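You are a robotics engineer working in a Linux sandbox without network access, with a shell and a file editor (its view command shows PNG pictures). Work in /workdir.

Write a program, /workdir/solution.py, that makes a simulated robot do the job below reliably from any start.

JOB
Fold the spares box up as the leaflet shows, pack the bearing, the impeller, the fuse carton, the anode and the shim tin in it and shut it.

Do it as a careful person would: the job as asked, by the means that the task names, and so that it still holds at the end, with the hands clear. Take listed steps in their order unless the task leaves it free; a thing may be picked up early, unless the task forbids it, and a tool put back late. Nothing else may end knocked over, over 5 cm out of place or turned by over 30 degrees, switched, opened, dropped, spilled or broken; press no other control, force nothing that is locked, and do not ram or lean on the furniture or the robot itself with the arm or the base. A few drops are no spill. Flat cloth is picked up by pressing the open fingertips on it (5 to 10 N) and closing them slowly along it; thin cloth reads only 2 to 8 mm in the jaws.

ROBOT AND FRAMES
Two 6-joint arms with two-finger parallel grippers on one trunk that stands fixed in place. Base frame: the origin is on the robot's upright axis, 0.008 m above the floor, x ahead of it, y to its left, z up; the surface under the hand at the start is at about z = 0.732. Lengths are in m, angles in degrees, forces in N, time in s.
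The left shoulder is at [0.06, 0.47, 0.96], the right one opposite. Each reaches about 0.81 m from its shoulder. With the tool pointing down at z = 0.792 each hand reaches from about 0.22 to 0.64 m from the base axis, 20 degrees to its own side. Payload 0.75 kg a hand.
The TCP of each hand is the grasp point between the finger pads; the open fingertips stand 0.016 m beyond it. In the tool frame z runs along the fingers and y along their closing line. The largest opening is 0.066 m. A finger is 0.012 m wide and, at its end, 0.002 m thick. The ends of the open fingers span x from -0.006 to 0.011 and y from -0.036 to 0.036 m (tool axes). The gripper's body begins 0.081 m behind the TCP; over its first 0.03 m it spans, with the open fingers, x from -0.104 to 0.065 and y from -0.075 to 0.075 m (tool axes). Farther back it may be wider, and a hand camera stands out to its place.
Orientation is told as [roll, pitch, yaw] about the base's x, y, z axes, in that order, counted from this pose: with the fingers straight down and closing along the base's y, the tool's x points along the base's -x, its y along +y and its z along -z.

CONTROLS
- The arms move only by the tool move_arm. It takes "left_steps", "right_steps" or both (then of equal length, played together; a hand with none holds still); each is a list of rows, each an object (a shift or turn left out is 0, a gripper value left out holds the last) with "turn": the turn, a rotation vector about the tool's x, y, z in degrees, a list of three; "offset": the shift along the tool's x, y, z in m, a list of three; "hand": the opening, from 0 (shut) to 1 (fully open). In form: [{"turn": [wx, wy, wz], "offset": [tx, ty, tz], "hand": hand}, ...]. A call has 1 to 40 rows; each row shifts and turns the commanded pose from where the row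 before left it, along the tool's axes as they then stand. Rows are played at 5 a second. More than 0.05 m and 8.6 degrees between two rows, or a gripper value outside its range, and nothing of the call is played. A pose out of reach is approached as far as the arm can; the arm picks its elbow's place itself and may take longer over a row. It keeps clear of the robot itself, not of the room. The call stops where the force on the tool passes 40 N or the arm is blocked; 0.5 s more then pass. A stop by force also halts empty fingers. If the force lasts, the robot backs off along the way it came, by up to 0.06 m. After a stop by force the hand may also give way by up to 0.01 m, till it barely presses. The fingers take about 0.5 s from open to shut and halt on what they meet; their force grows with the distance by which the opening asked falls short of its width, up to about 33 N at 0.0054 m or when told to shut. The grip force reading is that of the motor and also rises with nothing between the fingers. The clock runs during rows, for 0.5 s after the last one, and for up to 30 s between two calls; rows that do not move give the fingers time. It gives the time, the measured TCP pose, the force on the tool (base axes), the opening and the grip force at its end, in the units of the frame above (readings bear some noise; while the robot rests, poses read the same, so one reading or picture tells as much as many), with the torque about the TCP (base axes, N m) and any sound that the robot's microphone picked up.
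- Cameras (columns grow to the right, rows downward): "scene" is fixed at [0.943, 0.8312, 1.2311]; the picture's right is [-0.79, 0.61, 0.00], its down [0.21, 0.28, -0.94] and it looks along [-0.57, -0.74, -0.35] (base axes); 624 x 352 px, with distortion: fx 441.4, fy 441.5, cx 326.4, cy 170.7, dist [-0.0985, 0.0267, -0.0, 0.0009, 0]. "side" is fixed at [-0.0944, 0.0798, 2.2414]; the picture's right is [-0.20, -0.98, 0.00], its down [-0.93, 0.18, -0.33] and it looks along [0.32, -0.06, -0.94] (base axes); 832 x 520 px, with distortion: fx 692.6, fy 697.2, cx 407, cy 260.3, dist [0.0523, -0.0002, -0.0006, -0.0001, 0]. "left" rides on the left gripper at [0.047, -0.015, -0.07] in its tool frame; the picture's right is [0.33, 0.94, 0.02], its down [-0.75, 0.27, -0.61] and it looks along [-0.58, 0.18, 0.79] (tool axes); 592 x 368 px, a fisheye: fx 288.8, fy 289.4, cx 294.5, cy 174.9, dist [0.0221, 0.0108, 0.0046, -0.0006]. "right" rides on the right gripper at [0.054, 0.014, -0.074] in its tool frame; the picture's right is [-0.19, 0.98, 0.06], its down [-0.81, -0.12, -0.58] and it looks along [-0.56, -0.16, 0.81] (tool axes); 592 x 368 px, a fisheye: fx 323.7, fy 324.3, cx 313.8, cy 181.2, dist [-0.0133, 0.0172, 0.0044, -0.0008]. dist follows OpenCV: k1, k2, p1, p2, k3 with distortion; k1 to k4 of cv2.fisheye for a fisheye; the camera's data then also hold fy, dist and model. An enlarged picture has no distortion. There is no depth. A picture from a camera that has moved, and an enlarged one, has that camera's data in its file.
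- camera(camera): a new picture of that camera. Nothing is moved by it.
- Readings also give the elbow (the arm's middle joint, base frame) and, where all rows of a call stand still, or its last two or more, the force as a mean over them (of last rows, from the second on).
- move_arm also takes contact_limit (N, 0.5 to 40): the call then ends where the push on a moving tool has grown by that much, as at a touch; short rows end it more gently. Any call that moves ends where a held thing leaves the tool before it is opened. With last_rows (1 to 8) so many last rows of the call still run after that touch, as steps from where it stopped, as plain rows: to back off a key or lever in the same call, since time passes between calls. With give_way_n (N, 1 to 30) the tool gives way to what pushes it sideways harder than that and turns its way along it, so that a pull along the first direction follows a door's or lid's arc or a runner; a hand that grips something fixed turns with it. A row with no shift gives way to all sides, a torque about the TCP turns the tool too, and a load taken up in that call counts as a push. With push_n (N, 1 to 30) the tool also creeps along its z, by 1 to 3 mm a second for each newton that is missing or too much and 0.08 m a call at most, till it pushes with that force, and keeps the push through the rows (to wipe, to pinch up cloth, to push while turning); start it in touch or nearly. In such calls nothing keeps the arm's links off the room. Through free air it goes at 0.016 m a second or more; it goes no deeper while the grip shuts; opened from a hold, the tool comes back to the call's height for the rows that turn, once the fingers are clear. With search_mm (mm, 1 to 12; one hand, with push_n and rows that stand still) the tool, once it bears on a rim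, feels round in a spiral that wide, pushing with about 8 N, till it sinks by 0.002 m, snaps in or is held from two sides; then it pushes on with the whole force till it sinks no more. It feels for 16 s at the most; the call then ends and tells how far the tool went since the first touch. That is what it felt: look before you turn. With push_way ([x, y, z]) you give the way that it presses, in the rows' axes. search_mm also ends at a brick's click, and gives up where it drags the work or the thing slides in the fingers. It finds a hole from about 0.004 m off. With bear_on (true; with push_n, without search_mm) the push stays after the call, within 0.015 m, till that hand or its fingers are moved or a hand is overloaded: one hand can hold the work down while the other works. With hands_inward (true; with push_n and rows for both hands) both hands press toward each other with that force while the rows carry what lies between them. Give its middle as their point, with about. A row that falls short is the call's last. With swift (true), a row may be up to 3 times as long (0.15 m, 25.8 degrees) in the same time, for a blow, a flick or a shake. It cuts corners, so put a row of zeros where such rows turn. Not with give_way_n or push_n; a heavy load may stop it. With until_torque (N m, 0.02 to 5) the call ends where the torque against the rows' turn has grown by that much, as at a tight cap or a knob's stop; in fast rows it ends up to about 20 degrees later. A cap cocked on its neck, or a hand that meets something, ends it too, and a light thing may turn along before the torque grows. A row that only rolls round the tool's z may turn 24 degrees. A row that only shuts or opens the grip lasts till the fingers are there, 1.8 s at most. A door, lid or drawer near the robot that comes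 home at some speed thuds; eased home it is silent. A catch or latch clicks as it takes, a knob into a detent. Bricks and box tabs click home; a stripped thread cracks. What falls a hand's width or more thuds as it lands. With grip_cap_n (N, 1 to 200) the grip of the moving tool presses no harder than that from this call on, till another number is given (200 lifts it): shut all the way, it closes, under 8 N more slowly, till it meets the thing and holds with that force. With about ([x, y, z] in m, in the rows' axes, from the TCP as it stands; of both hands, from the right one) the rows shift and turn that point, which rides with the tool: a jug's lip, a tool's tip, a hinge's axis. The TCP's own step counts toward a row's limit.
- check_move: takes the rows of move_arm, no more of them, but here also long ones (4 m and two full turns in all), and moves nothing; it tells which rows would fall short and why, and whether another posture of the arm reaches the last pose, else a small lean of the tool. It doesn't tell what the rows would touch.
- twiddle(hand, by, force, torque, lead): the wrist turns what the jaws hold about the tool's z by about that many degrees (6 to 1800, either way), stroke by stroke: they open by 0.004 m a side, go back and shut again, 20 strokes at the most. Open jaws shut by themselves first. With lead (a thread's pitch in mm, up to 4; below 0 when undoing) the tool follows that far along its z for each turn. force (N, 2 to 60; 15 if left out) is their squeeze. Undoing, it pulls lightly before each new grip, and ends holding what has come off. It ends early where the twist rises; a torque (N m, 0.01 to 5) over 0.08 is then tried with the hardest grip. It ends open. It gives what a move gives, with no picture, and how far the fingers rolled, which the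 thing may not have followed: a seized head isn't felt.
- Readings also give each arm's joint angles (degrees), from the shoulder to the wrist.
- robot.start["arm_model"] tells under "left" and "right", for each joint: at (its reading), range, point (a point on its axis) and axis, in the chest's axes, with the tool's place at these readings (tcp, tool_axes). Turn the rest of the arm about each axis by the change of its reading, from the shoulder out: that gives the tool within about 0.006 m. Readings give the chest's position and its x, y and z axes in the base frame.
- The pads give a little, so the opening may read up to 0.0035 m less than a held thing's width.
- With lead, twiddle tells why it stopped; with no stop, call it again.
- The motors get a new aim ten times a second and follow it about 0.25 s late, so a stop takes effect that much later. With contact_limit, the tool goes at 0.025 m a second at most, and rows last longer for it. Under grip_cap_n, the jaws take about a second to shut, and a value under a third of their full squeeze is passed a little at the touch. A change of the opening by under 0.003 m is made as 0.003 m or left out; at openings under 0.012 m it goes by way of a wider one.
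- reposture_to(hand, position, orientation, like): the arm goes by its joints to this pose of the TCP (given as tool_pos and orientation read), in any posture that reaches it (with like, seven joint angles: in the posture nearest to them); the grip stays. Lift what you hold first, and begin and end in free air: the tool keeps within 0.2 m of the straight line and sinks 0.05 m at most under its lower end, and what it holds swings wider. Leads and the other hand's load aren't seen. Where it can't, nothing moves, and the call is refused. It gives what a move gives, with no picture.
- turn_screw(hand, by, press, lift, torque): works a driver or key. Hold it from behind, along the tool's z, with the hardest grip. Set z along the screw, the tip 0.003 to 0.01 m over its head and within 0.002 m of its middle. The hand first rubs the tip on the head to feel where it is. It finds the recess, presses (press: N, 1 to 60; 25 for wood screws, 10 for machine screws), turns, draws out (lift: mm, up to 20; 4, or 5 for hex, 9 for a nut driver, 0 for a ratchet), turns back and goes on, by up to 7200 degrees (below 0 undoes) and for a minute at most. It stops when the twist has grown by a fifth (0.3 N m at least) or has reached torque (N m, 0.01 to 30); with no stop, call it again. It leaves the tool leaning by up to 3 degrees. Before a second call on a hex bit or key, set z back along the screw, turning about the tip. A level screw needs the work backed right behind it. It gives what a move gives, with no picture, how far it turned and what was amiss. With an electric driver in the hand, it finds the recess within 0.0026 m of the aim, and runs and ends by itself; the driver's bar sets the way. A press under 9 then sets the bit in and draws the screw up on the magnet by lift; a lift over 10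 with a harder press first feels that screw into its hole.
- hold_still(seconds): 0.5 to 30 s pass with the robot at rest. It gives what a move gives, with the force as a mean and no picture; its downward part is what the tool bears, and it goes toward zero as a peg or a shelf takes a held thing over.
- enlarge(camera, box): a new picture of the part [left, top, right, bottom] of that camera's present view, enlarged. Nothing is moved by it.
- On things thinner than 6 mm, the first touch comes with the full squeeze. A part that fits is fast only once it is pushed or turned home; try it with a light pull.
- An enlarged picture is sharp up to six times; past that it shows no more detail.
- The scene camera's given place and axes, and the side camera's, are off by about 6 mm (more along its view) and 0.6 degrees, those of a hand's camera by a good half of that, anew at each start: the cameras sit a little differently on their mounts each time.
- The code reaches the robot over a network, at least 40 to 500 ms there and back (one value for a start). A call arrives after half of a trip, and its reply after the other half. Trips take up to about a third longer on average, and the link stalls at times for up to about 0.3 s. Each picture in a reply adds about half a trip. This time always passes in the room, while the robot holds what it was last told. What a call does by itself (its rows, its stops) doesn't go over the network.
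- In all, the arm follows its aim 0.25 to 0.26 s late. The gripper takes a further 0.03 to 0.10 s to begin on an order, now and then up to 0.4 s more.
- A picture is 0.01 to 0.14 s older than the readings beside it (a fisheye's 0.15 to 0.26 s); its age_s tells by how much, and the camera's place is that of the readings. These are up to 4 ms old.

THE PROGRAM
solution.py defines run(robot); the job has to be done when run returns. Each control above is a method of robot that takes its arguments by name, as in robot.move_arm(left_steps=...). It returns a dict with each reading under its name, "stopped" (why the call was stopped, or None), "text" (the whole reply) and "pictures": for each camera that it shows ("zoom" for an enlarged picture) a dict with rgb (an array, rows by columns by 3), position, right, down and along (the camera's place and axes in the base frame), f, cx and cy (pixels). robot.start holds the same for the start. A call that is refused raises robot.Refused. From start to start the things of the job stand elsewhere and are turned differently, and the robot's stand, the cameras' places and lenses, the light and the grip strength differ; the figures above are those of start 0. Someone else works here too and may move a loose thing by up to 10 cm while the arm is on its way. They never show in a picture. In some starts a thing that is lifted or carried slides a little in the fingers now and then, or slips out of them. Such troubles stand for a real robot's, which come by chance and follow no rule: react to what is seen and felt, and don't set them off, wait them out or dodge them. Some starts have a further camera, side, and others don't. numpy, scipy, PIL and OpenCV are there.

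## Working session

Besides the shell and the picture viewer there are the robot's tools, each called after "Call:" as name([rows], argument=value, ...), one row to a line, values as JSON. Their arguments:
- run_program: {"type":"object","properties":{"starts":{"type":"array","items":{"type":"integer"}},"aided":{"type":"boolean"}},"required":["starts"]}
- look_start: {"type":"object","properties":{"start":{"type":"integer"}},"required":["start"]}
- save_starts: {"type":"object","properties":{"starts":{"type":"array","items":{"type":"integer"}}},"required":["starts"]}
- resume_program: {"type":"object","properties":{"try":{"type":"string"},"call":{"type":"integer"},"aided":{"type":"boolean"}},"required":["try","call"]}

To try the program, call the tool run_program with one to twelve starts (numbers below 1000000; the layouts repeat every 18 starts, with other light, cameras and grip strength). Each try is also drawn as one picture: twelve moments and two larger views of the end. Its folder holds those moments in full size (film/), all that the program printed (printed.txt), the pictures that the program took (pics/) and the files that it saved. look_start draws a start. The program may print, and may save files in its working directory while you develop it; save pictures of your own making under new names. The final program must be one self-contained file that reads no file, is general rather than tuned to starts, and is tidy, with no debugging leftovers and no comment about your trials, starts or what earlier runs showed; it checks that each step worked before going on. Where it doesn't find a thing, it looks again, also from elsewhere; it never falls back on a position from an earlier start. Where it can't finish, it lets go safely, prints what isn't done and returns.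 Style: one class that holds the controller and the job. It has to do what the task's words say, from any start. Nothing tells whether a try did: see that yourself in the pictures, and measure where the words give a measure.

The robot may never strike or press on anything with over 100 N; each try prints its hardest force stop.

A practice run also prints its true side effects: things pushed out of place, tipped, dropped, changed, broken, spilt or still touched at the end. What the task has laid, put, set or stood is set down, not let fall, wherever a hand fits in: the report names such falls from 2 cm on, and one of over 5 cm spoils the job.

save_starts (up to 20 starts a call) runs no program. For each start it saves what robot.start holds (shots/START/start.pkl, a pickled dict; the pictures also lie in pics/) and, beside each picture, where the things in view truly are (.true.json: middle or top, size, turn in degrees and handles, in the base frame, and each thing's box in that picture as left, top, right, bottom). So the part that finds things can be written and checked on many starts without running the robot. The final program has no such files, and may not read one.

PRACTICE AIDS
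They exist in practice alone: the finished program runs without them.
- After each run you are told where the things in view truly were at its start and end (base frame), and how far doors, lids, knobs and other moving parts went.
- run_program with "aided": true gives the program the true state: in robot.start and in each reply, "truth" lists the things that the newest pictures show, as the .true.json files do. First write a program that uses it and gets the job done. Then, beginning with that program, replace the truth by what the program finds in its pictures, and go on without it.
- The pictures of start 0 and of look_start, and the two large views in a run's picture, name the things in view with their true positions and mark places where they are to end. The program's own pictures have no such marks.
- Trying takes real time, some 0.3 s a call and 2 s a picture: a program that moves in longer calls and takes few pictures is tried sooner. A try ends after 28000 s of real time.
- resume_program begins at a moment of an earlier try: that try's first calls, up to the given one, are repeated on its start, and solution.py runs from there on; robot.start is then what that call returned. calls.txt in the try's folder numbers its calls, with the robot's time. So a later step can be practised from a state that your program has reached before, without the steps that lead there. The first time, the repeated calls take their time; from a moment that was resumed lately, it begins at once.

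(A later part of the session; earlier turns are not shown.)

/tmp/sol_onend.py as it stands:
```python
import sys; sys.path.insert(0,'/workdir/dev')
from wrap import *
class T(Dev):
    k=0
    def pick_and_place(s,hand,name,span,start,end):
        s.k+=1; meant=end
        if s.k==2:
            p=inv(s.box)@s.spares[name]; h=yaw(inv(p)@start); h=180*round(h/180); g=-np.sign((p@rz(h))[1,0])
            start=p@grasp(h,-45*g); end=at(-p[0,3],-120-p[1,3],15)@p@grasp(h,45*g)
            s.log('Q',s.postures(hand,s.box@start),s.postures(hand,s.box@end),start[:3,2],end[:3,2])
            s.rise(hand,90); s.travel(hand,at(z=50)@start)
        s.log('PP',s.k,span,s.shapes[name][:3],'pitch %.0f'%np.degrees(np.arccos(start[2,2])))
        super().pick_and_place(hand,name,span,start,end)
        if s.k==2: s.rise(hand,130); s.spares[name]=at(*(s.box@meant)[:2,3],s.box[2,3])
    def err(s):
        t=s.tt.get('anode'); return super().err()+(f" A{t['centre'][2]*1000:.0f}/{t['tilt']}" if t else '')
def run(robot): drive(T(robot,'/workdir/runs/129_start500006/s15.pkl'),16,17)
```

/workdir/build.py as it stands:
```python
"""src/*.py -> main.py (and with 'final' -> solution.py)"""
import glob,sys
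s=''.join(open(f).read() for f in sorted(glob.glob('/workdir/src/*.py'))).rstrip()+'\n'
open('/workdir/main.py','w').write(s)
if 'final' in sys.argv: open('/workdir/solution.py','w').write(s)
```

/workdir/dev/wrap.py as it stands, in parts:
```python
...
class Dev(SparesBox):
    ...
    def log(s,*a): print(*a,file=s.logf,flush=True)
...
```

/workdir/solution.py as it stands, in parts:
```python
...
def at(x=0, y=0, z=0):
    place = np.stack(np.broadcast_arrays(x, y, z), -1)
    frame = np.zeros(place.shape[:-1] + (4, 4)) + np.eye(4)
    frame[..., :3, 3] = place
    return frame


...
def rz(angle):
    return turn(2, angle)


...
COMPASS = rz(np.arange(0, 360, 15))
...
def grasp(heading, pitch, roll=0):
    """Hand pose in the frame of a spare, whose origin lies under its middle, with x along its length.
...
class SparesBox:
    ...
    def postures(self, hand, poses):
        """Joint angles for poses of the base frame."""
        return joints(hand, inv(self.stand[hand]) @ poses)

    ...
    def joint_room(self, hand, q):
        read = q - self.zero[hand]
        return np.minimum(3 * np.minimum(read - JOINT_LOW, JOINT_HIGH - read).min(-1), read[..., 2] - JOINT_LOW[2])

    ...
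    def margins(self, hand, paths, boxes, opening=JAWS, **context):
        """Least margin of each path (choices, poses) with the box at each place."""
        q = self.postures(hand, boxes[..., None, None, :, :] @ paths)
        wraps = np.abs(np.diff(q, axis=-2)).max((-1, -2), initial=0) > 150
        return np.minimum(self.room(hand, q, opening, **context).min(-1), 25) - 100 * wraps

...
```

```bash
cd /workdir && cp solution.py /tmp/sol_onend.py; cp solution_132.py solution.py; awk '/^Q /{f=1} f' runs/136_start500006/log.txt | grep -v "^DET \(bear\|imp\|fuse\|shim\)\|view/travel" | awk '!/^DET/ || $4>0.6' | cut -c1-150 | sed 's/@4,-*0,-2,-*0//; s/pick_and_place/pp/g; s/F \[[^]]*\]//' | head -75
```

```text
Q [ 28.2  83.4  -5.9 -23.8 124.6 -34.3] [  26.6   34.1  111.   105.9   20.9 -128.8] [0.6 0.4 0.7] [-0.6 -0.4  0.7]
584 r pp/rise [   7 -245   90] w56 N0 P1   A759/0  e82
FAIL 16 the right hand does not reach
592 LOOK q0.95 1s [-1  0  0] nbe98/84
593 r approach/travel [   6 -247   84] w66 N0 P-3  @5,-0,-2,0 A759/0  e69
594 r approach/travel [   6 -248   84] w66 N0 P-4  @5,-0,-2,0 A759/0  e69
DET anode/0 z175 0.81 [1. 0.] pic595
596 r transfer/approach [   7 -248   29] w56 N0 P-1  @5,-0,-2,0 A759/0  e72
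DET anode/0 z119 0.71 [1. 0.] pic597
PP 3 30 (52, 30, 20) pitch 0
598 r pp/pp [   7 -245    3] w56 N0 P0  @5,-0,-2,0 A759/0  e72
599 r pp/pp [   7 -245    2] w56 N0 P-0  @5,-0,-2,0 A759/0  e72
600 r pp/grip [   7 -244    2] w30 N23 P-2  @5,-0,-2,0 A759/0  e72
601 r pp/pp [   7 -244   32] w30 N22 P-2  @5,-0,-2,0 A789/0  e72
602 r pp/travel [ 52 -83  75] w30 N22 P-6  @5,-0,-2,0 A831/1  e42
603 r pp/travel [ 50 -33  71] w30 N23 P-8  @5,-0,-2,0 A828/1  e34
604 r pp/pp [ 49 -33   5] w30 N22 P2  @5,-0,-2,0 A762/0  e40
605 r pp/grip [ 49 -32   2] w38 N0 P0  @5,-0,-2,0 A762/0  e40
606 r pp/pp [ 50 -32  72] w38 N0 P-1  @5,-0,-2,0 A762/0  e35
612 LOOK q0.96 1s [0 0 0] nbe98/84
DET anode/0 z312 0.86 [ 1. -1.] pic608
DET anode/0 z293 0.83 [ 1. -0.] pic610
DET anode/0 z254 0.82 [1. 0.] pic612
MARK s16 612 t=1749 real=110
MARK end 612 t=1749 real=110
```

```bash
cd /workdir && python3 - <<'E'
s=open('/tmp/sol_onend.py').read()
s=s.replace("g=-np.sign((p@rz(h))[1,0])","g=max((1,-1),key=lambda g:s.joint_room(hand,s.postures(hand,s.box@p@grasp(h,-45*g))))")
s=s.replace("end=at(-p[0,3],-120-p[1,3],15)@p@grasp(h,45*g)","ends=at(0,-116,14)@COMPASS@grasp(h,45*g); m=s.margins(hand,at(z=np.array([0,72]))@ends[:,None],s.box,36,off_box=True); end=ends[m.argmax()]; s.log('M',m.max())")
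open('solution.py','w').write(s)
E
```

```text
(no output)
```

Call:
resume_program(try="129_start500006", call=563, aided=true)

```text
start 500006: the program ran to its end; ended at 1874 s after 90 calls; force stops 0; side effects: none; picture: runs/137_start500006/film.png
truly, at the start (base frame, m): spares box middle [0.464, -0.074, 0.751], turned 30.0 degrees; bearing middle [0.558, 0.352, 0.76], turned 147.0 degrees; spares box inside top [0.463, -0.072, 0.752], turned 30.0 degrees; impeller middle [0.29, 0.448, 0.76], turned 40.0 degrees; fuse carton middle [0.607, -0.324, 0.759], turned -31.0 degrees; anode middle [0.777, -0.229, 0.759], turned -60.0 degrees; shim tin middle [0.742, -0.372, 0.759], turned 136.0 degrees; spares box lid middle [0.361, 0.106, 0.751], turned to 0.0 degrees (shut 90.0, open 0.0); spares box right lid wing middle [0.456, 0.164, 0.751], turned to 0.0 degrees (shut 90.0, open 0.0); spares box lid flap middle [0.313, 0.19, 0.751], turned to 0.0 degrees (shut 90.0, open 0.0); spares box back wall middle [0.411, 0.018, 0.751], turned to -0.0 degrees (shut 90.0, open 0.0); spares box right back ear middle [0.517, 0.078, 0.751], turned to 0.0 degrees (shut 90.0, open 0.0); spares box left lid wing middle [0.263, 0.054, 0.751], turned to 0.0 degrees (shut 90.0, open 0.0); spares box left back ear middle [0.306, -0.042, 0.751], turned to 0.0 degrees (shut 90.0, open 0.0); spares box right side middle [0.569, -0.014, 0.751], turned to 0.0 degrees (shut 90.0, open 0.0); spares box left side middle [0.358, -0.134, 0.751], turned to 0.0 degrees (shut 90.0, open 0.0)
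truly, at the end (base frame, m): spares box middle [0.428, -0.044, 0.751], turned 25.0 degrees; bearing middle [0.366, -0.033, 0.763], turned 166.0 degrees; spares box inside top [0.427, -0.042, 0.752], turned 25.0 degrees; impeller middle [0.428, -0.042, 0.763], turned -125.0 degrees; fuse carton middle [0.394, -0.084, 0.762], turned 1.0 degrees; anode middle [0.487, -0.052, 0.762], turned 175.0 degrees; shim tin middle [0.742, -0.372, 0.759], turned 136.0 degrees; spares box wall top middle [0.462, -0.115, 0.8], turned to 80.8 degrees (shut 90.0, open 0.0); spares box inner wall middle [0.46, -0.111, 0.777], turned to 98.2 degrees (shut 90.0, open 0.0); spares box front wall middle [0.463, -0.118, 0.776], turned to 89.5 degrees (shut 90.0, open 0.0); spares box left front ear middle [0.4, -0.144, 0.776], turned to 89.6 degrees (shut 90.0, open 0.0); spares box right front ear middle [0.523, -0.086, 0.776], turned to 89.6 degrees (shut 90.0, open 0.0); spares box left side middle [0.34, -0.085, 0.776], turned to 88.9 degrees (shut 90.0, open 0.0); spares box right side middle [0.515, -0.002, 0.776], turned to 89.4 degrees (shut 90.0, open 0.0); spares box left back ear middle [0.33, 0.0, 0.776], turned to 83.7 degrees (shut 90.0, open 0.0); spares box right back ear middle [0.46, 0.052, 0.776], turned to 101.2 degrees (shut 90.0, open 0.0)
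truly, parts that move: spares box lid turns from 90 (shut) to 0 (open) degrees: 0 at the start, -0.6 to 0 on the way, -0.6 at the end; spares box right lid wing turns from 90 (shut) to 0 (open) degrees: 0 at the start, 0 to 93 on the way, 93 at the end; spares box lid flap turns from 90 (shut) to 0 (open) degrees: 0 at the start, 0 to 50 on the way, 49.9 at the end; spares box back wall turns from 90 (shut) to 0 (open) degrees: -0 at the start, -0 to 33.7 on the way, 33.5 at the end; spares box right back ear turns from 90 (shut) to 0 (open) degrees: 0 at the start, 0 to 101.2 on the way, 101.2 at the end; spares box left lid wing turns from 90 (shut) to 0 (open) degrees: 0 at the start, 0 to 93.3 on the way, 93.3 at the end; spares box left back ear turns from 90 (shut) to 0 (open) degrees: 0 at the start, 0 to 83.7 on the way, 83.7 at the end; spares box right side turns from 90 (shut) to 0 (open) degrees: 0 at the start, 0 to 89.4 on the way, 89.4 at the end
16 the anode is not in the box
```

```bash
cd /workdir && cp solution.py /tmp/sol_onend.py; cp solution_132.py solution.py; awk '/^M /{f=1} f' runs/137_start500006/log.txt | grep -v "^DET \(bear\|imp\|fuse\|shim\)\|view/travel" | awk '!/^DET/ || $4>0.6' | cut -c1-150 | sed 's/@4,-*0,-2,-*0//; s/pick_and_place/pp/g; s/F \[[^]]*\]//' | head -75
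```

```text
M 13.571236192197532
Q [   8.5   38.1  106.4   87.6   31.2 -124.9] [19.8 40.4 98.4 69.5 42.6 61.2] [-0.6 -0.4  0.7] [-0.4 -0.6  0.7]
584 r pp/rise [   4 -244   90] w56 N0 P1   A759/0  e83
585 r pp/travel [   6 -243   56] w66 N0 P1   A759/0  e108
PP 2 30 (52, 30, 20) pitch 45
586 r pp/pp [   7 -245    5] w66 N0 P0   A759/0  e107
587 r pp/pp [   7 -245    5] w66 N0 P-1   A759/0  e107
588 r pp/grip [   8 -246    4] w30 N23 P-2   A759/0  e107
589 r pp/pp [   6 -244   33] w30 N23 P-5   A789/1  e107
590 r pp/travel [   1 -112   89] w30 N22 P-4   A845/90  e99
591 r pp/pp [   3 -111   20] w30 N23 P0   A775/90  e98
592 r pp/grip [   4 -111   20] w38 N0 P0   A775/90  e99
593 r pp/pp [   3 -111   86] w38 N0 P-1   A775/90  e99
594 r pp/rise [   3 -110  131] w38 N0 P1   A775/90  e97
601 LOOK q0.95 1s [0 0 0] nbe98/84
DET anode/1 z269 0.74 [-11.  -1.] pic598
DET anode/2 z269 0.77 [-0.  0.] pic598
FAIL 16 the anode is not in the box
608 LOOK q0.95 1s [0 0 0] nbe98/84
609 r take_wall/travel [-31 -79  71] w30 N0 P-3   A775/90  e77
610 r carry/take_wall [-30 -78  20] w30 N0 P-3   A775/90  e78
611 r take_wall/grip [-30 -79  19] w8 N33 P-3   A775/90  e78
612 r make_room/carry [-34 -52  19] w8 N33 P-0 wt82 iw99 @-1,27,-2,1 A775/90  e77
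613 r carry/grip [-31 -80  19] w50 N0 P-1  @3,-2,-2,-0 A775/90  e77
614 r carry/rise [-29 -79  74] w50 N0 P-3  @3,-2,-2,-0 A775/90  e74
620 LOOK q0.95 1s [ 0 -1  0] nbe98/84
621 r approach/travel [  -4 -152   83] w66 N0 P1   A775/90  e83
DET anode/1 z183 0.64 [7. 5.] pic622
DET anode/2 z183 0.78 [0. 3.] pic622
623 r transfer/approach [   4 -139   60] w56 N0 P1   A775/90  e81
DET anode/2 z160 0.66 [-0.  2.] pic624
PP 3 30 (30, 20, 50) pitch 12
625 r pp/pp [   5 -138   17] w56 N0 P2   A775/90  e82
626 r pp/pp [   5 -138   16] w56 N0 P1   A775/90  e82
627 r pp/grip [   4 -137   15] w30 N22 P-0   A775/90  e82
628 r pp/pp [   4 -137   45] w30 N22 P-3   A806/90  e81
629 r pp/travel [ -13 -219   89] w30 N23 P-3   A849/45  e49
630 r pp/pp [ -12 -218   18] w30 N22 P1   A777/45  e51
631 r pp/grip [ -12 -218   17] w38 N0 P0   A759/0  e51
632 r pp/pp [ -13 -220   85] w38 N0 P-2   A759/0  e49
633 r approach/travel [   0 -221   86] w66 N0 P-0   A759/0  e54
DET anode/0 z187 0.86 [ 1. -0.] pic634
DET anode/1 z187 0.69 [ 1. -0.] pic634
DET anode/2 z187 0.78 [-5.  1.] pic634
635 r approach/travel [  16 -184   84] w66 N0 P-0   A759/0  e48
DET anode/0 z184 0.86 [0. 0.] pic636
DET anode/1 z184 0.67 [0. 0.] pic636
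DET anode/2 z184 0.79 [-0.  1.] pic636
637 r transfer/approach [   5 -194   29] w56 N0 P1   A759/0  e58
DET anode/0 z128 0.75 [-1. -0.] pic638
DET anode/1 z128 0.65 [-1. -0.] pic638
DET anode/2 z128 0.88 [-5.  1.] pic638
PP 4 30 (52, 30, 20) pitch 12
639 r pp/pp [   7 -195    4] w56 N0 P3   A759/0  e58
640 r pp/pp [   7 -196    3] w56 N0 P2   A759/0  e58
641 r pp/grip [   9 -196    2] w30 N23 P-2   A759/0  e57
642 r pp/pp [   6 -196   32] w30 N23 P-2   A789/1  e57
643 r pp/travel [  38 -117   85] w30 N23 P-4   A841/3  e51
644 r pp/travel [ 52 -32  75] w30 N24 P-4   A832/0  e50
645 r pp/pp [ 51 -33   6] w30 N23 P1   A762/1  e53
646 r pp/grip [ 51 -33   3] w38 N0 P-1   A762/0  e53
647 r pp/pp [ 52 -33  71] w38 N0 P-4   A762/0  e50
653 LOOK q0.97 1s [ 0 -1  0] nbe98/84
DET anode/0 z280 0.87 [-0.  1.] pic649
DET anode/1 z280 0.88 [-1.  2.] pic649
DET anode/0 z238 0.83 [-1. -1.] pic653
DET anode/1 z238 0.81 [-1. -1.] pic653
MARK s16 653 t=1874 real=234
MARK end 653 t=1874 real=234
```

```bash
cd /workdir && ls && python3 build.py final && cp solution.py solution_138.py && rm -rf src_138 && cp -r src src_138 && wc solution.py && diff solution_132.py solution.py; python3 -m pyflakes solution.py 2>&1 | head
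```

```text
__pycache__
build.py
dev
keep
main.py
main_092.py
pics
runs
shots
solution.py
solution_073.py
solution_092.py
solution_095.py
solution_103.py
solution_105.py
solution_109.py
solution_115.py
solution_123.py
solution_127.py
solution_132.py
src
src_092
src_095
src_103
src_105
src_109
src_115
src_123
src_127
src_132
start0
  2089  14120 113965 solution.py
694c694
<     At the flattest pitch, which serves the edge of the arm's reach, the fingertips keep higher and end at the middle.
---
>     At the flattest pitch, which serves the edge of the arm's reach, the hand keeps higher so that its camera clears the top.
696c696
<     height, depth = (15, 0) if abs(pitch) > 45 else (12, 7 - np.abs(roll) / 2.5)
---
>     height, depth = (17.5, 8) if abs(pitch) > 45 else (12, 7 - np.abs(roll) / 2.5)
1369a1370
>                 self.upset.update(names)
1821c1822
<             fits -= 4.5 * (np.arange(len(ends)) // len(COMPASS)) + .3 * shifts
---
>             fits -= 4.5 * (np.arange(len(ends)) // len(COMPASS)) + .3 * shifts + 25 * (abs(pitch) > 45) * in_box(ends)
1864c1865,1866
<                 self.go(hand, at(z=self.shapes[name].height + 6) @ start, self.gape(place, span), step=20, grip_cap_n=200)
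---
>                 above = self.within_reach(hand, at(z=self.shapes[name].height + 6) @ start)
>                 self.go(hand, above, self.gape(place, span), step=20, grip_cap_n=200)
1887c1889
<         poses = at(*np.outer(inward, np.arange(11))) @ pose
---
>         poses = at(*np.outer(inward, np.arange(17))) @ pose
1937c1939,1942
<         require(self.spot(pictures, name, self.spares[name]) or self.seek([name], self.box), f"the {name} is not to be seen")
---
>         place = self.spares.pop(name)
>         if not self.spot(pictures, name, place):
>             self.upset.add(name)
>             require(self.spot(pictures, name, place) or self.seek([name], place), f"the {name} is not to be seen")
python3.13: No module named pyflakes
```

```bash
cd /workdir && sed -n 1340,1385p solution.py && sed -n 1795,1960p solution.py
```

```text
            foot = eye * shape.height / eye[2]
            if scores.max() < .25:
                break
        return scores.max(), place

    def spot(self, pictures, name, expected=None):
        """Note where a spare is and how it lies, if a picture shows it; where it is expected, a weaker likeness will do."""
        finds = []
        for picture, shape in product(pictures, SPARES[name] if name in self.upset else SPARES[name][:1]):
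            score, place = self.detect(picture, name, shape, expected)
            near = is_near(place[:3, 3], expected)
            if score + .24 * near > .62:
                unchanged = shape == self.shapes.get(name)
                finds.append((score + (.24 + .2 * unchanged) * near - .12 * (shape.height > LYING), place, shape))
        if finds:
            _, self.spares[name], self.shapes[name] = max(finds, key=lambda find: find[0])
        return bool(finds)

    def seek(self, names, near, pictures=()):
        """Look the top over, beginning near a place, till these spares are found."""
        unseen = apply(self.leaflet, list(product(range(-330, 200, 45), range(-540, 560, 45), [20])))
        unseen, names = unseen[self.on_top(unseen, 15)], list(names)
        while True:
            names = [name for name in names if not (pictures and self.spot(pictures, name))]
            for picture in pictures:
                eye = self.camera(picture)[:3, 3]
                rings = unseen[:, None] + apply(rz(np.arange(0, 360, 45)), [(35, 0, 0)])[:, 0]
                whole = self.from_above(picture, picture["clear"], rings).min(1) > .5
                unseen = unseen[~whole | (norm((unseen - eye)[:, :2]) > .7 * (eye - unseen)[:, 2])]
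            if not names or not len(unseen):
                self.upset.update(names)
                return not names
            first = unseen[norm(unseen - near[:3, 3]).argmin()]
            hand = LEFT if first[1] > 0 else RIGHT
            homeward = (SHOULDER[hand] - first) * (1, 1, 0)
            direction = unit(homeward) * np.clip(norm(homeward) / 350 - 1.2, 0, .9) + (0, 0, 1)
            self.park(OTHER[hand])
            patch = apply(inv(self.box), unseen[norm(unseen - first) < 125])
            pictures = [self.view(hand, patch, direction @ self.box[:3, :3], 270)]
            unseen = unseen[norm(unseen - first) > 50]

    # ------------------------------------------------------------ placing the box

    def gaps(self, boxes, points=None):
        """Distance of points, or else of the loose spares' middles, from the footprint of the box at these places."""
        if points is None:
            gaps = np.minimum(gaps, -(reach + np.roll(extents(self.shapes[name], place), len(COMPASS) // 2)).min(-1))
        best = (gaps.clip(max=8.5) - .15 * distances[:, None]).argmax(0), np.arange(gaps.shape[1])
        return laid[best], gaps[best], distances[best[0]]

    def gape(self, place, span):
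        """How wide the jaws open to take a spare; less so in the box, where the walls are near."""
        return min(span + (14 if in_box(inv(self.box) @ place) else 26), JAWS)

    def plan_transfer(self, name, targets):
        """The merit, hand, width, grasp and last pose with which a spare is best taken to one of these places."""
        (length, width, height, period, _), place = self.shapes[name], self.spares.pop(name)
        above, plans = at(z=np.array([8, 60])), []
        for hand, pitch, span in product(HANDS, PITCHES, {length} if height > HEADROOM else {width, length}):
            squares = range(90 * (span > width), 360, period)
            headings, skews, rolls = np.array(list(product(squares, (0, 8, -8, 16, -16), (0, 8, -8, 16, -16)))).T
            starts = inv(self.box) @ place @ grasp(headings + skews, pitch, rolls)
            if self.joint_room(hand, self.postures(hand, self.box @ starts)).max() < -60 and plans:
                continue
            rooms = self.margins(hand, above @ starts[:, None], self.box, self.gape(place, span), off_box=True)
            tips = [in_box(starts @ at(0, g * (span / 2 + 3))) for g in SIDES]
            rooms = np.interp(rooms, [-500, 2, 12, 25], [-1500, 2, 12, 12.2]) - 50 * (tips[0] != tips[1])
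            rooms -= .6 * np.abs(rolls) + .6 * np.abs(skews) * (period > 20)
            nearest_first = np.argsort(norm((self.box @ targets)[:, :3, 3] - SHOULDER[hand]))
            laid, gaps, shifts = self.lays(self.shapes[name], targets[nearest_first])
            ends = laid @ grasp(squares[0], pitch)
            fits = np.minimum(self.margins(hand, above @ ends[:, None], self.box, span + 6, off_box=True), gaps - 2)
            fits = np.interp(fits, [-500, -2, 5, 25], [-1500, -3, 7.5, 8])
            fits -= 4.5 * (np.arange(len(ends)) // len(COMPASS)) + .3 * shifts + 25 * (abs(pitch) > 45) * in_box(ends)
            merit = rooms.max() + fits.max() - abs(pitch) / 8 - 12 * (span > width)
            plans.append((merit, hand, span, starts[rooms.argmax()], ends[fits.argmax()]))
        self.spares[name] = place
        return max(plans, key=lambda plan: plan[0])

    def lookout(self, hand, start):
        """A pose short of a grasp, tilted if need be, from which the camera looks down on the spare."""
        poses = at(z=12) @ start @ ry([0, 14, -14]) @ at(z=70)
        heights = (poses @ self.lenses[hand]["seat"])[:, 2, 3]
        merits = np.minimum(self.merits(hand, poses[:, None], self.box, off_box=True), (heights - 100) / 3)
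        return poses[merits.clip(max=0).argmax()]

    def follow(self, picture, name, start):
        """The grasp corrected by what a picture shows of the spare, or None if that is no longer there."""
        place, shape = self.spares.pop(name), self.shapes[name]
        if not self.spot([picture], name, place) or self.shapes[name][:3] != shape[:3]:
            return None
        if shape.height > LYING and is_near(self.spares[name][:3, 3], place):  # a tall shape is better measured from afar
            self.spares[name] = place
        shift, own = inv(place) @ self.spares[name], inv(self.box) @ place
        angle = ((yaw(shift) + shape.period / 2) % shape.period - shape.period / 2) * (shape.period > 20)
        if norm(shift[:3, 3]) > 10 or abs(angle) > 10:
            return None
        if self.camera(picture)[2, 3] - self.box[2, 3] < 80:  # too flat a view to measure by
            return start
        return own @ at(*shift[:3, 3]) @ rz(angle) @ inv(own) @ start

    def approach(self, name, targets):
        """Bring the open jaws just over a spare, following it if it is moved meanwhile; gives the plan that then holds."""
        place, missed = self.box, []
        for _ in range(5):
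            require(name in self.spares or self.seek([name], place), f"the {name} is not to be seen")
            _, hand, span, start, end = self.plan_transfer(name, targets)
            self.park(OTHER[hand])
            self.travel(hand, self.lookout(hand, start))
            place, picture = self.spares[name], self.label(self.snap(hand))
            for other, known in self.spares.items():
                if other != name and norm((known - place)[:2, 3]) < 180:
                    self.spot([picture], other, known)
            start = self.follow(picture, name, start)
            if start is not None:
                place = self.spares[name]
                above = self.within_reach(hand, at(z=self.shapes[name].height + 6) @ start)
                self.go(hand, above, self.gape(place, span), step=20, grip_cap_n=200)
                closer = self.follow(self.label(self.snap(hand)), name, start)
                if closer is not None:
                    return hand, span, closer, end
                if any(norm((place - earlier)[:2, 3]) < 6 for earlier in missed):
                    return hand, span, start, end  # it has not moved; the hand's shadow hides it
                missed.append(place)
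            self.rise(hand, 75)
        raise RuntimeError(f"the {name} does not stay in sight")

    def leaning(self, hand, name, start):
        """A grasp tilted about the closing line, in the nearest place that has room for that."""
        shifts = np.mgrid[-150:151:15, -150:151:15].reshape(2, -1)
        ends = (at(*shifts, 2)[:, None] @ start @ at(z=7) @ ry([-45, 45]) @ at(z=-7)).reshape(-1, 4, 4)
        middles = (self.box @ ends)[:, :3, 3]
        room = np.min([box_distance(ends[:, :3, 3], self.angles, PIECES[1:]), self.scene_distance(middles),
                       self.spare_distance(middles, name), 50 * self.on_top(middles, 50)], 0) - 38
        room = np.minimum(room, self.margins(hand, at(z=np.array([0, 72])) @ ends[:, None], self.box, off_box=True))
        return ends[(room - norm((ends - start)[:, :3, 3]) / 20).argmax()]

    def within_reach(self, hand, pose):
        """The pose, drawn a little toward the shoulder if the arm would not quite get to it."""
        inward = unit((inv(self.box) @ at(*SHOULDER[hand]) - pose)[:2, 3])
        poses = at(*np.outer(inward, np.arange(17))) @ pose
        return poses[self.joint_room(hand, self.postures(hand, self.box @ poses)).clip(max=UTMOST + 6).argmax()]

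    def pick_and_place(self, hand, name, span, start, end):
        start = self.within_reach(hand, at(*(self.aimed(hand) - self.reached(hand))[:2, 3]) @ start)
        self.spares.pop(name, None)
        try:
            self.go(hand, start)
            self.go(hand, at(z=np.clip((start - self.reached(hand))[2, 3], -8, 0)) @ start)
            width = self.grip(hand, 0, SQUEEZE[name])
            require(span - 16 < width < span + 9, f"the {name} is not in the jaws")
            self.load = name
            self.go(hand, at(z=32) @ start)
            self.travel(hand, at(z=72) @ end, None)
            self.go(hand, [at(z=12) @ end, at(z=-2) @ end])
            require(self.opening(hand) > width - 12, f"the {name} has slipped out")
        except RuntimeError:
            self.upset.add(name)
            self.let_go()
            self.seek([name], self.box @ self.aimed(hand))
            raise
        self.load, self.spares[name] = None, at(*(self.box @ end @ at(z=7))[:2, 3], self.box[2, 3])
        self.grip(hand, self.opening(hand) + 9)
        self.go(hand, [end @ at(z=12), at(z=65) @ end], step=20)

    def transfer(self, name, targets):
        """Take a spare to one of these places of the box frame; gives the hand that did it."""
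        hand, span, start, end = self.approach(name, targets)
        if self.shapes[name].height > HEADROOM:  # it has landed on its edge; set down leaning, it sinks onto its face
            start = at(z=self.shapes[name].height / 2 - 12) @ start
            self.spares.pop(name, None)
            self.pick_and_place(hand, name, span, start, self.leaning(hand, name, start))
            self.shapes[name] = SPARES[name][0]
            hand, span, start, end = self.approach(name, targets)
            require(self.shapes[name].height <= HEADROOM, f"the {name} still stands on its edge")
        self.pick_and_place(hand, name, span, start, end)
        return hand

    def stow(self, name):
        """Lay a spare in a free place of the box; gives the hand that did it."""
        taken = [norm((SLOTS - place)[:, :2, 3]).argmin() for place in self.packed.values()]
        count = len(SLOTS) - (SPARES[name][0].length > 54)  # the last one, in the middle, is tight for a long spare
        targets = SLOTS[[slot for slot in range(count) if slot not in taken] or [-1]]
        if name in self.spares and self.plan_transfer(name, targets)[0] < -10:
            self.set_aside(name, self.box)  # no grasp that reaches it where it lies has room in the box
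        return self.transfer(name, targets)

    def take_stock(self, hand, name):
        """See that a spare is in the box, and note how everything in there now lies."""
        pictures = self.look(hand)
        place = self.spares.pop(name)
        if not self.spot(pictures, name, place):
            self.upset.add(name)
            require(self.spot(pictures, name, place) or self.seek([name], place), f"the {name} is not to be seen")
        for other, place in self.packed.items():
            self.spot(pictures, other, self.box @ place)
        for each, place in list(self.spares.items()):
            self.packed.pop(each, None)
            if in_box(inv(self.box) @ place):
                self.packed[each] = inv(self.box) @ self.spares.pop(each)
        require(name in self.packed, f"the {name} is not in the box")

    def pack(self, name):
        """Pack a spare, and lay anew any that would keep the lid from going down."""
        self.let_go()
        for each in SPARES:
            if each in self.spares and in_box(inv(self.box) @ self.spares[each]):  # left there by a move that broke off
                self.take_stock(RIGHT, each)
        if not self.packed or self.gaps(self.box).min(initial=99) < 45:
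            self.make_room("lid", gap=75)
        for each in [name, *list(SPARES)[:list(SPARES).index(name) + 1]]:
            if each in self.packed and self.bars_lid(each):
```

Call:
run_program(starts=[395,398,399,400,401,402,403,404,405,411,413,431])

```text
start 395: the program ran to its end; ended at 1807 s after 657 calls; force stops 0; side effects: none; picture: runs/138_start395/film.png
truly, at the start (base frame, m): spares box middle [0.376, -0.005, 0.75], turned 34.0 degrees; bearing middle [0.573, -0.204, 0.759], turned -115.0 degrees; spares box inside top [0.375, -0.004, 0.752], turned 34.0 degrees; impeller middle [0.519, -0.247, 0.759], turned 106.0 degrees; fuse carton middle [0.298, 0.371, 0.759], turned 139.0 degrees; anode middle [0.687, -0.178, 0.758], turned 86.0 degrees; shim tin middle [0.43, 0.346, 0.759], turned 0.0 degrees; spares box right back ear middle [0.416, 0.15, 0.75], turned to 0.0 degrees (shut 90.0, open 0.0); spares box right lid wing middle [0.349, 0.231, 0.75], turned to 0.0 degrees (shut 90.0, open 0.0); spares box back wall middle [0.316, 0.083, 0.75], turned to -0.0 degrees (shut 90.0, open 0.0); spares box lid middle [0.259, 0.166, 0.75], turned to 0.0 degrees (shut 90.0, open 0.0); leaflet middle [0.607, 0.132, 0.881], turned -58.0 degrees; spares box right side middle [0.476, 0.063, 0.75], turned to 0.0 degrees (shut 90.0, open 0.0); spares box left front ear middle [0.337, -0.162, 0.75], turned to -0.0 degrees (shut 90.0, open 0.0); spares box left side middle [0.276, -0.073, 0.75], turned to 0.0 degrees (shut 90.0, open 0.0); spares box front wall middle [0.436, -0.093, 0.75], turned to -0.0 degrees (shut 90.0, open 0.0)
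truly, at the end (base frame, m): spares box middle [0.372, -0.025, 0.75], turned -2.0 degrees; bearing middle [0.321, -0.057, 0.762], turned 67.0 degrees; spares box inside top [0.372, -0.023, 0.752], turned -2.0 degrees; impeller middle [0.373, -0.026, 0.762], turned 87.0 degrees; fuse carton middle [0.323, 0.016, 0.762], turned 73.0 degrees; anode middle [0.425, -0.057, 0.761], turned 53.0 degrees; shim tin middle [0.419, 0.005, 0.762], turned -45.0 degrees; spares box wall top middle [0.369, -0.104, 0.8], turned to 85.0 degrees (shut 90.0, open 0.0); spares box left front ear middle [0.302, -0.101, 0.775], turned to 89.6 degrees (shut 90.0, open 0.0); spares box front wall middle [0.369, -0.107, 0.775], turned to 89.4 degrees (shut 90.0, open 0.0); spares box inner wall middle [0.37, -0.1, 0.776], turned to 94.1 degrees (shut 90.0, open 0.0); spares box lid flap middle [0.37, -0.095, 0.779], turned to 87.0 degrees (shut 90.0, open 0.0); spares box right front ear middle [0.437, -0.106, 0.775], turned to 89.6 degrees (shut 90.0, open 0.0); spares box left back ear middle [0.306, 0.056, 0.775], turned to 89.6 degrees (shut 90.0, open 0.0); spares box back wall middle [0.375, 0.058, 0.775], turned to 87.5 degrees (shut 90.0, open 0.0); leaflet middle [0.612, 0.135, 0.881], turned -59.0 degrees
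truly, parts that move: spares box right back ear turns from 90 (shut) to 0 (open) degrees: 0 at the start, -12.5 to 172 on the way, 89.6 at the end; spares box right lid wing turns from 90 (shut) to 0 (open) degrees: 0 at the start, -0.2 to 172 on the way, 95.4 at the end; spares box back wall turns from 90 (shut) to 0 (open) degrees: -0 at the start, -0 to 90.9 on the way, 87.5 at the end; spares box lid turns from 90 (shut) to 0 (open) degrees: 0 at the start, -1.7 to 92.7 on the way, 92.7 at the end; spares box right side turns from 90 (shut) to 0 (open) degrees: 0 at the start, 0 to 140.6 on the way, 89.2 at the end; spares box left front ear turns from 90 (shut) to 0 (open) degrees: -0 at the start, -26.9 to 172 on the way, 89.6 at the end; spares box left side turns from 90 (shut) to 0 (open) degrees: 0 at the start, 0 to 146.1 on the way, 89.2 at the end; spares box front wall turns from 90 (shut) to 0 (open) degrees: -0 at the start, -0.1 to 91.4 on the way, 89.4 at the end
The box is packed and shut.

start 398: the program ran to its end; ended at 1861 s after 639 calls; force stops 0; side effects: none; picture: runs/138_start398/film.png
truly, at the start (base frame, m): spares box middle [0.394, -0.063, 0.742], turned 30.0 degrees; bearing middle [0.489, 0.363, 0.751], turned 147.0 degrees; spares box inside top [0.393, -0.061, 0.743], turned 30.0 degrees; impeller middle [0.22, 0.459, 0.751], turned 40.0 degrees; fuse carton middle [0.537, -0.313, 0.75], turned -31.0 degrees; anode middle [0.707, -0.218, 0.75], turned -60.0 degrees; shim tin middle [0.672, -0.361, 0.751], turned 136.0 degrees; spares box lid middle [0.291, 0.117, 0.742], turned to 0.0 degrees (shut 90.0, open 0.0); spares box right lid wing middle [0.386, 0.175, 0.742], turned to 0.0 degrees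 (shut 90.0, open 0.0); spares box back wall middle [0.341, 0.03, 0.742], turned to -0.0 degrees (shut 90.0, open 0.0); spares box lid flap middle [0.244, 0.201, 0.742], turned to 0.0 degrees (shut 90.0, open 0.0); spares box right back ear middle [0.447, 0.089, 0.742], turned to 0.0 degrees (shut 90.0, open 0.0); spares box left lid wing middle [0.193, 0.065, 0.742], turned to 0.0 degrees (shut 90.0, open 0.0); spares box left back ear middle [0.236, -0.031, 0.742], turned to 0.0 degrees (shut 90.0, open 0.0); spares box right side middle [0.499, -0.003, 0.742], turned to 0.0 degrees (shut 90.0, open 0.0); spares box left side middle [0.289, -0.123, 0.742], turned to 0.0 degrees (shut 90.0, open 0.0)
truly, at the end (base frame, m): spares box middle [0.429, -0.066, 0.742], turned 8.0 degrees; bearing middle [0.378, -0.037, 0.754], turned -138.0 degrees; spares box inside top [0.429, -0.065, 0.743], turned 8.0 degrees; impeller middle [0.43, -0.069, 0.754], turned 143.0 degrees; fuse carton middle [0.384, -0.103, 0.753], turned 158.0 degrees; anode middle [0.485, -0.09, 0.753], turned -126.0 degrees; shim tin middle [0.474, -0.022, 0.754], turned -114.0 degrees; spares box left front ear middle [0.373, -0.153, 0.767], turned to 89.6 degrees (shut 90.0, open 0.0); spares box wall top middle [0.44, -0.144, 0.791], turned to 87.4 degrees (shut 90.0, open 0.0); spares box front wall middle [0.441, -0.148, 0.767], turned to 89.4 degrees (shut 90.0, open 0.0); spares box inner wall middle [0.44, -0.14, 0.767], turned to 91.8 degrees (shut 90.0, open 0.0); spares box lid flap middle [0.439, -0.136, 0.77], turned to 86.8 degrees (shut 90.0, open 0.0); spares box left side middle [0.334, -0.08, 0.767], turned to 89.3 degrees (shut 90.0, open 0.0); spares box left lid wing middle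 [0.338, -0.075, 0.772], turned to 92.2 degrees (shut 90.0, open 0.0); spares box right front ear middle [0.507, -0.135, 0.766], turned to 89.6 degrees (shut 90.0, open 0.0); spares box lid middle [0.428, -0.059, 0.791], turned to 92.8 degrees (shut 90.0, open 0.0)
truly, parts that move: spares box lid turns from 90 (shut) to 0 (open) degrees: 0 at the start, -2 to 92.8 on the way, 92.8 at the end; spares box right lid wing turns from 90 (shut) to 0 (open) degrees: 0 at the start, 0 to 172 on the way, 92.5 at the end; spares box back wall turns from 90 (shut) to 0 (open) degrees: -0 at the start, -0 to 90.8 on the way, 87.4 at the end; spares box lid flap turns from 90 (shut) to 0 (open) degrees: 0 at the start, -42.7 to 104.4 on the way, 86.8 at the end; spares box right back ear turns from 90 (shut) to 0 (open) degrees: 0 at the start, -8.7 to 172 on the way, 89.5 at the end; spares box left lid wing turns from 90 (shut) to 0 (open) degrees: 0 at the start, 0 to 172 on the way, 92.2 at the end; spares box left back ear turns from 90 (shut) to 0 (open) degrees: 0 at the start, -28.9 to 172 on the way, 89.5 at the end; spares box right side turns from 90 (shut) to 0 (open) degrees: 0 at the start, 0 to 138.8 on the way, 90.5 at the end
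The box is packed and shut.

start 399: the program ran to its end; ended at 1683 s after 614 calls; force stops 0; side effects: none; picture: runs/138_start399/film.png
truly, at the start (base frame, m): spares box middle [0.415, 0.009, 0.741], turned 35.0 degrees; bearing middle [0.433, 0.349, 0.75], turned 124.0 degrees; spares box inside top [0.414, 0.011, 0.742], turned 35.0 degrees; impeller middle [0.564, -0.253, 0.75], turned -74.0 degrees; fuse carton middle [0.646, -0.128, 0.749], turned 37.0 degrees; anode middle [0.257, 0.433, 0.749], turned -125.0 degrees; shim tin middle [0.657, -0.245, 0.749], turned -173.0 degrees; spares box back wall middle [0.353, 0.096, 0.741], turned to -0.0 degrees (shut 90.0, open 0.0); spares box lid middle [0.294, 0.178, 0.741], turned to 0.0 degrees (shut 90.0, open 0.0); spares box right lid wing middle [0.383, 0.245, 0.741], turned to 0.0 degrees (shut 90.0, open 0.0); spares box left lid wing middle [0.202, 0.116, 0.741], turned to 0.0 degrees (shut 90.0, open 0.0); spares box right back ear middle [0.452, 0.166, 0.741], turned to 0.0 degrees (shut 90.0, open 0.0); spares box left back ear middle [0.255, 0.025, 0.741], turned to 0.0 degrees (shut 90.0, open 0.0); spares box lid flap middle [0.238, 0.257, 0.741], turned to 0.0 degrees (shut 90.0, open 0.0); spares box right side middle [0.513, 0.08, 0.741], turned to 0.0 degrees (shut 90.0, open 0.0); spares box left side middle [0.316, -0.061, 0.741], turned to 0.0 degrees (shut 90.0, open 0.0)
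truly, at the end (base frame, m): spares box middle [0.413, -0.081, 0.741], turned 5.0 degrees; bearing middle [0.366, -0.052, 0.753], turned 83.0 degrees; spares box inside top [0.413, -0.08, 0.742], turned 5.0 degrees; impeller middle [0.364, -0.115, 0.753], turned -41.0 degrees; fuse carton middle [0.464, -0.104, 0.752], turned 79.0 degrees; anode middle [0.463, -0.044, 0.752], turned -70.0 degrees; shim tin middle [0.408, -0.083, 0.752], turned 157.0 degrees; spares box left front ear middle [0.352, -0.165, 0.766], turned to 89.6 degrees (shut 90.0, open 0.0); spares box wall top middle [0.42, -0.16, 0.79], turned to 87.9 degrees (shut 90.0, open 0.0); spares box front wall middle [0.42, -0.163, 0.766], turned to 89.4 degrees (shut 90.0, open 0.0); spares box inner wall middle [0.419, -0.156, 0.766], turned to 91.3 degrees (shut 90.0, open 0.0); spares box lid flap middle [0.419, -0.151, 0.768], turned to 86.5 degrees (shut 90.0, open 0.0); spares box right front ear middle [0.487, -0.154, 0.766], turned to 89.6 degrees (shut 90.0, open 0.0); spares box left side middle [0.317, -0.089, 0.766], turned to 89.3 degrees (shut 90.0, open 0.0); spares box left lid wing middle [0.322, -0.085, 0.77], turned to 92.4 degrees (shut 90.0, open 0.0); spares box lid middle [0.412, -0.074, 0.789], turned to 93.2 degrees (shut 90.0, open 0.0)
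truly, parts that move: spares box back wall turns from 90 (shut) to 0 (open) degrees: -0 at the start, -0 to 90.8 on the way, 87.5 at the end; spares box lid turns from 90 (shut) to 0 (open) degrees: 0 at the start, -2 to 93.2 on the way, 93.2 at the end; spares box right lid wing turns from 90 (shut) to 0 (open) degrees: 0 at the start, 0 to 172 on the way, 91.8 at the end; spares box left lid wing turns from 90 (shut) to 0 (open) degrees: 0 at the start, 0 to 172 on the way, 92.4 at the end; spares box right back ear turns from 90 (shut) to 0 (open) degrees: 0 at the start, -12.3 to 172 on the way, 89.4 at the end; spares box left back ear turns from 90 (shut) to 0 (open) degrees: 0 at the start, -14.5 to 172 on the way, 89.5 at the end; spares box lid flap turns from 90 (shut) to 0 (open) degrees: 0 at the start, -42.2 to 111.1 on the way, 86.5 at the end; spares box right side turns from 90 (shut) to 0 (open) degrees: 0 at the start, 0 to 140.5 on the way, 89.3 at the end
The box is packed and shut.

start 400: the program ran to its end; ended at 1907 s after 640 calls; force stops 0; side effects: none; picture: runs/138_start400/film.png
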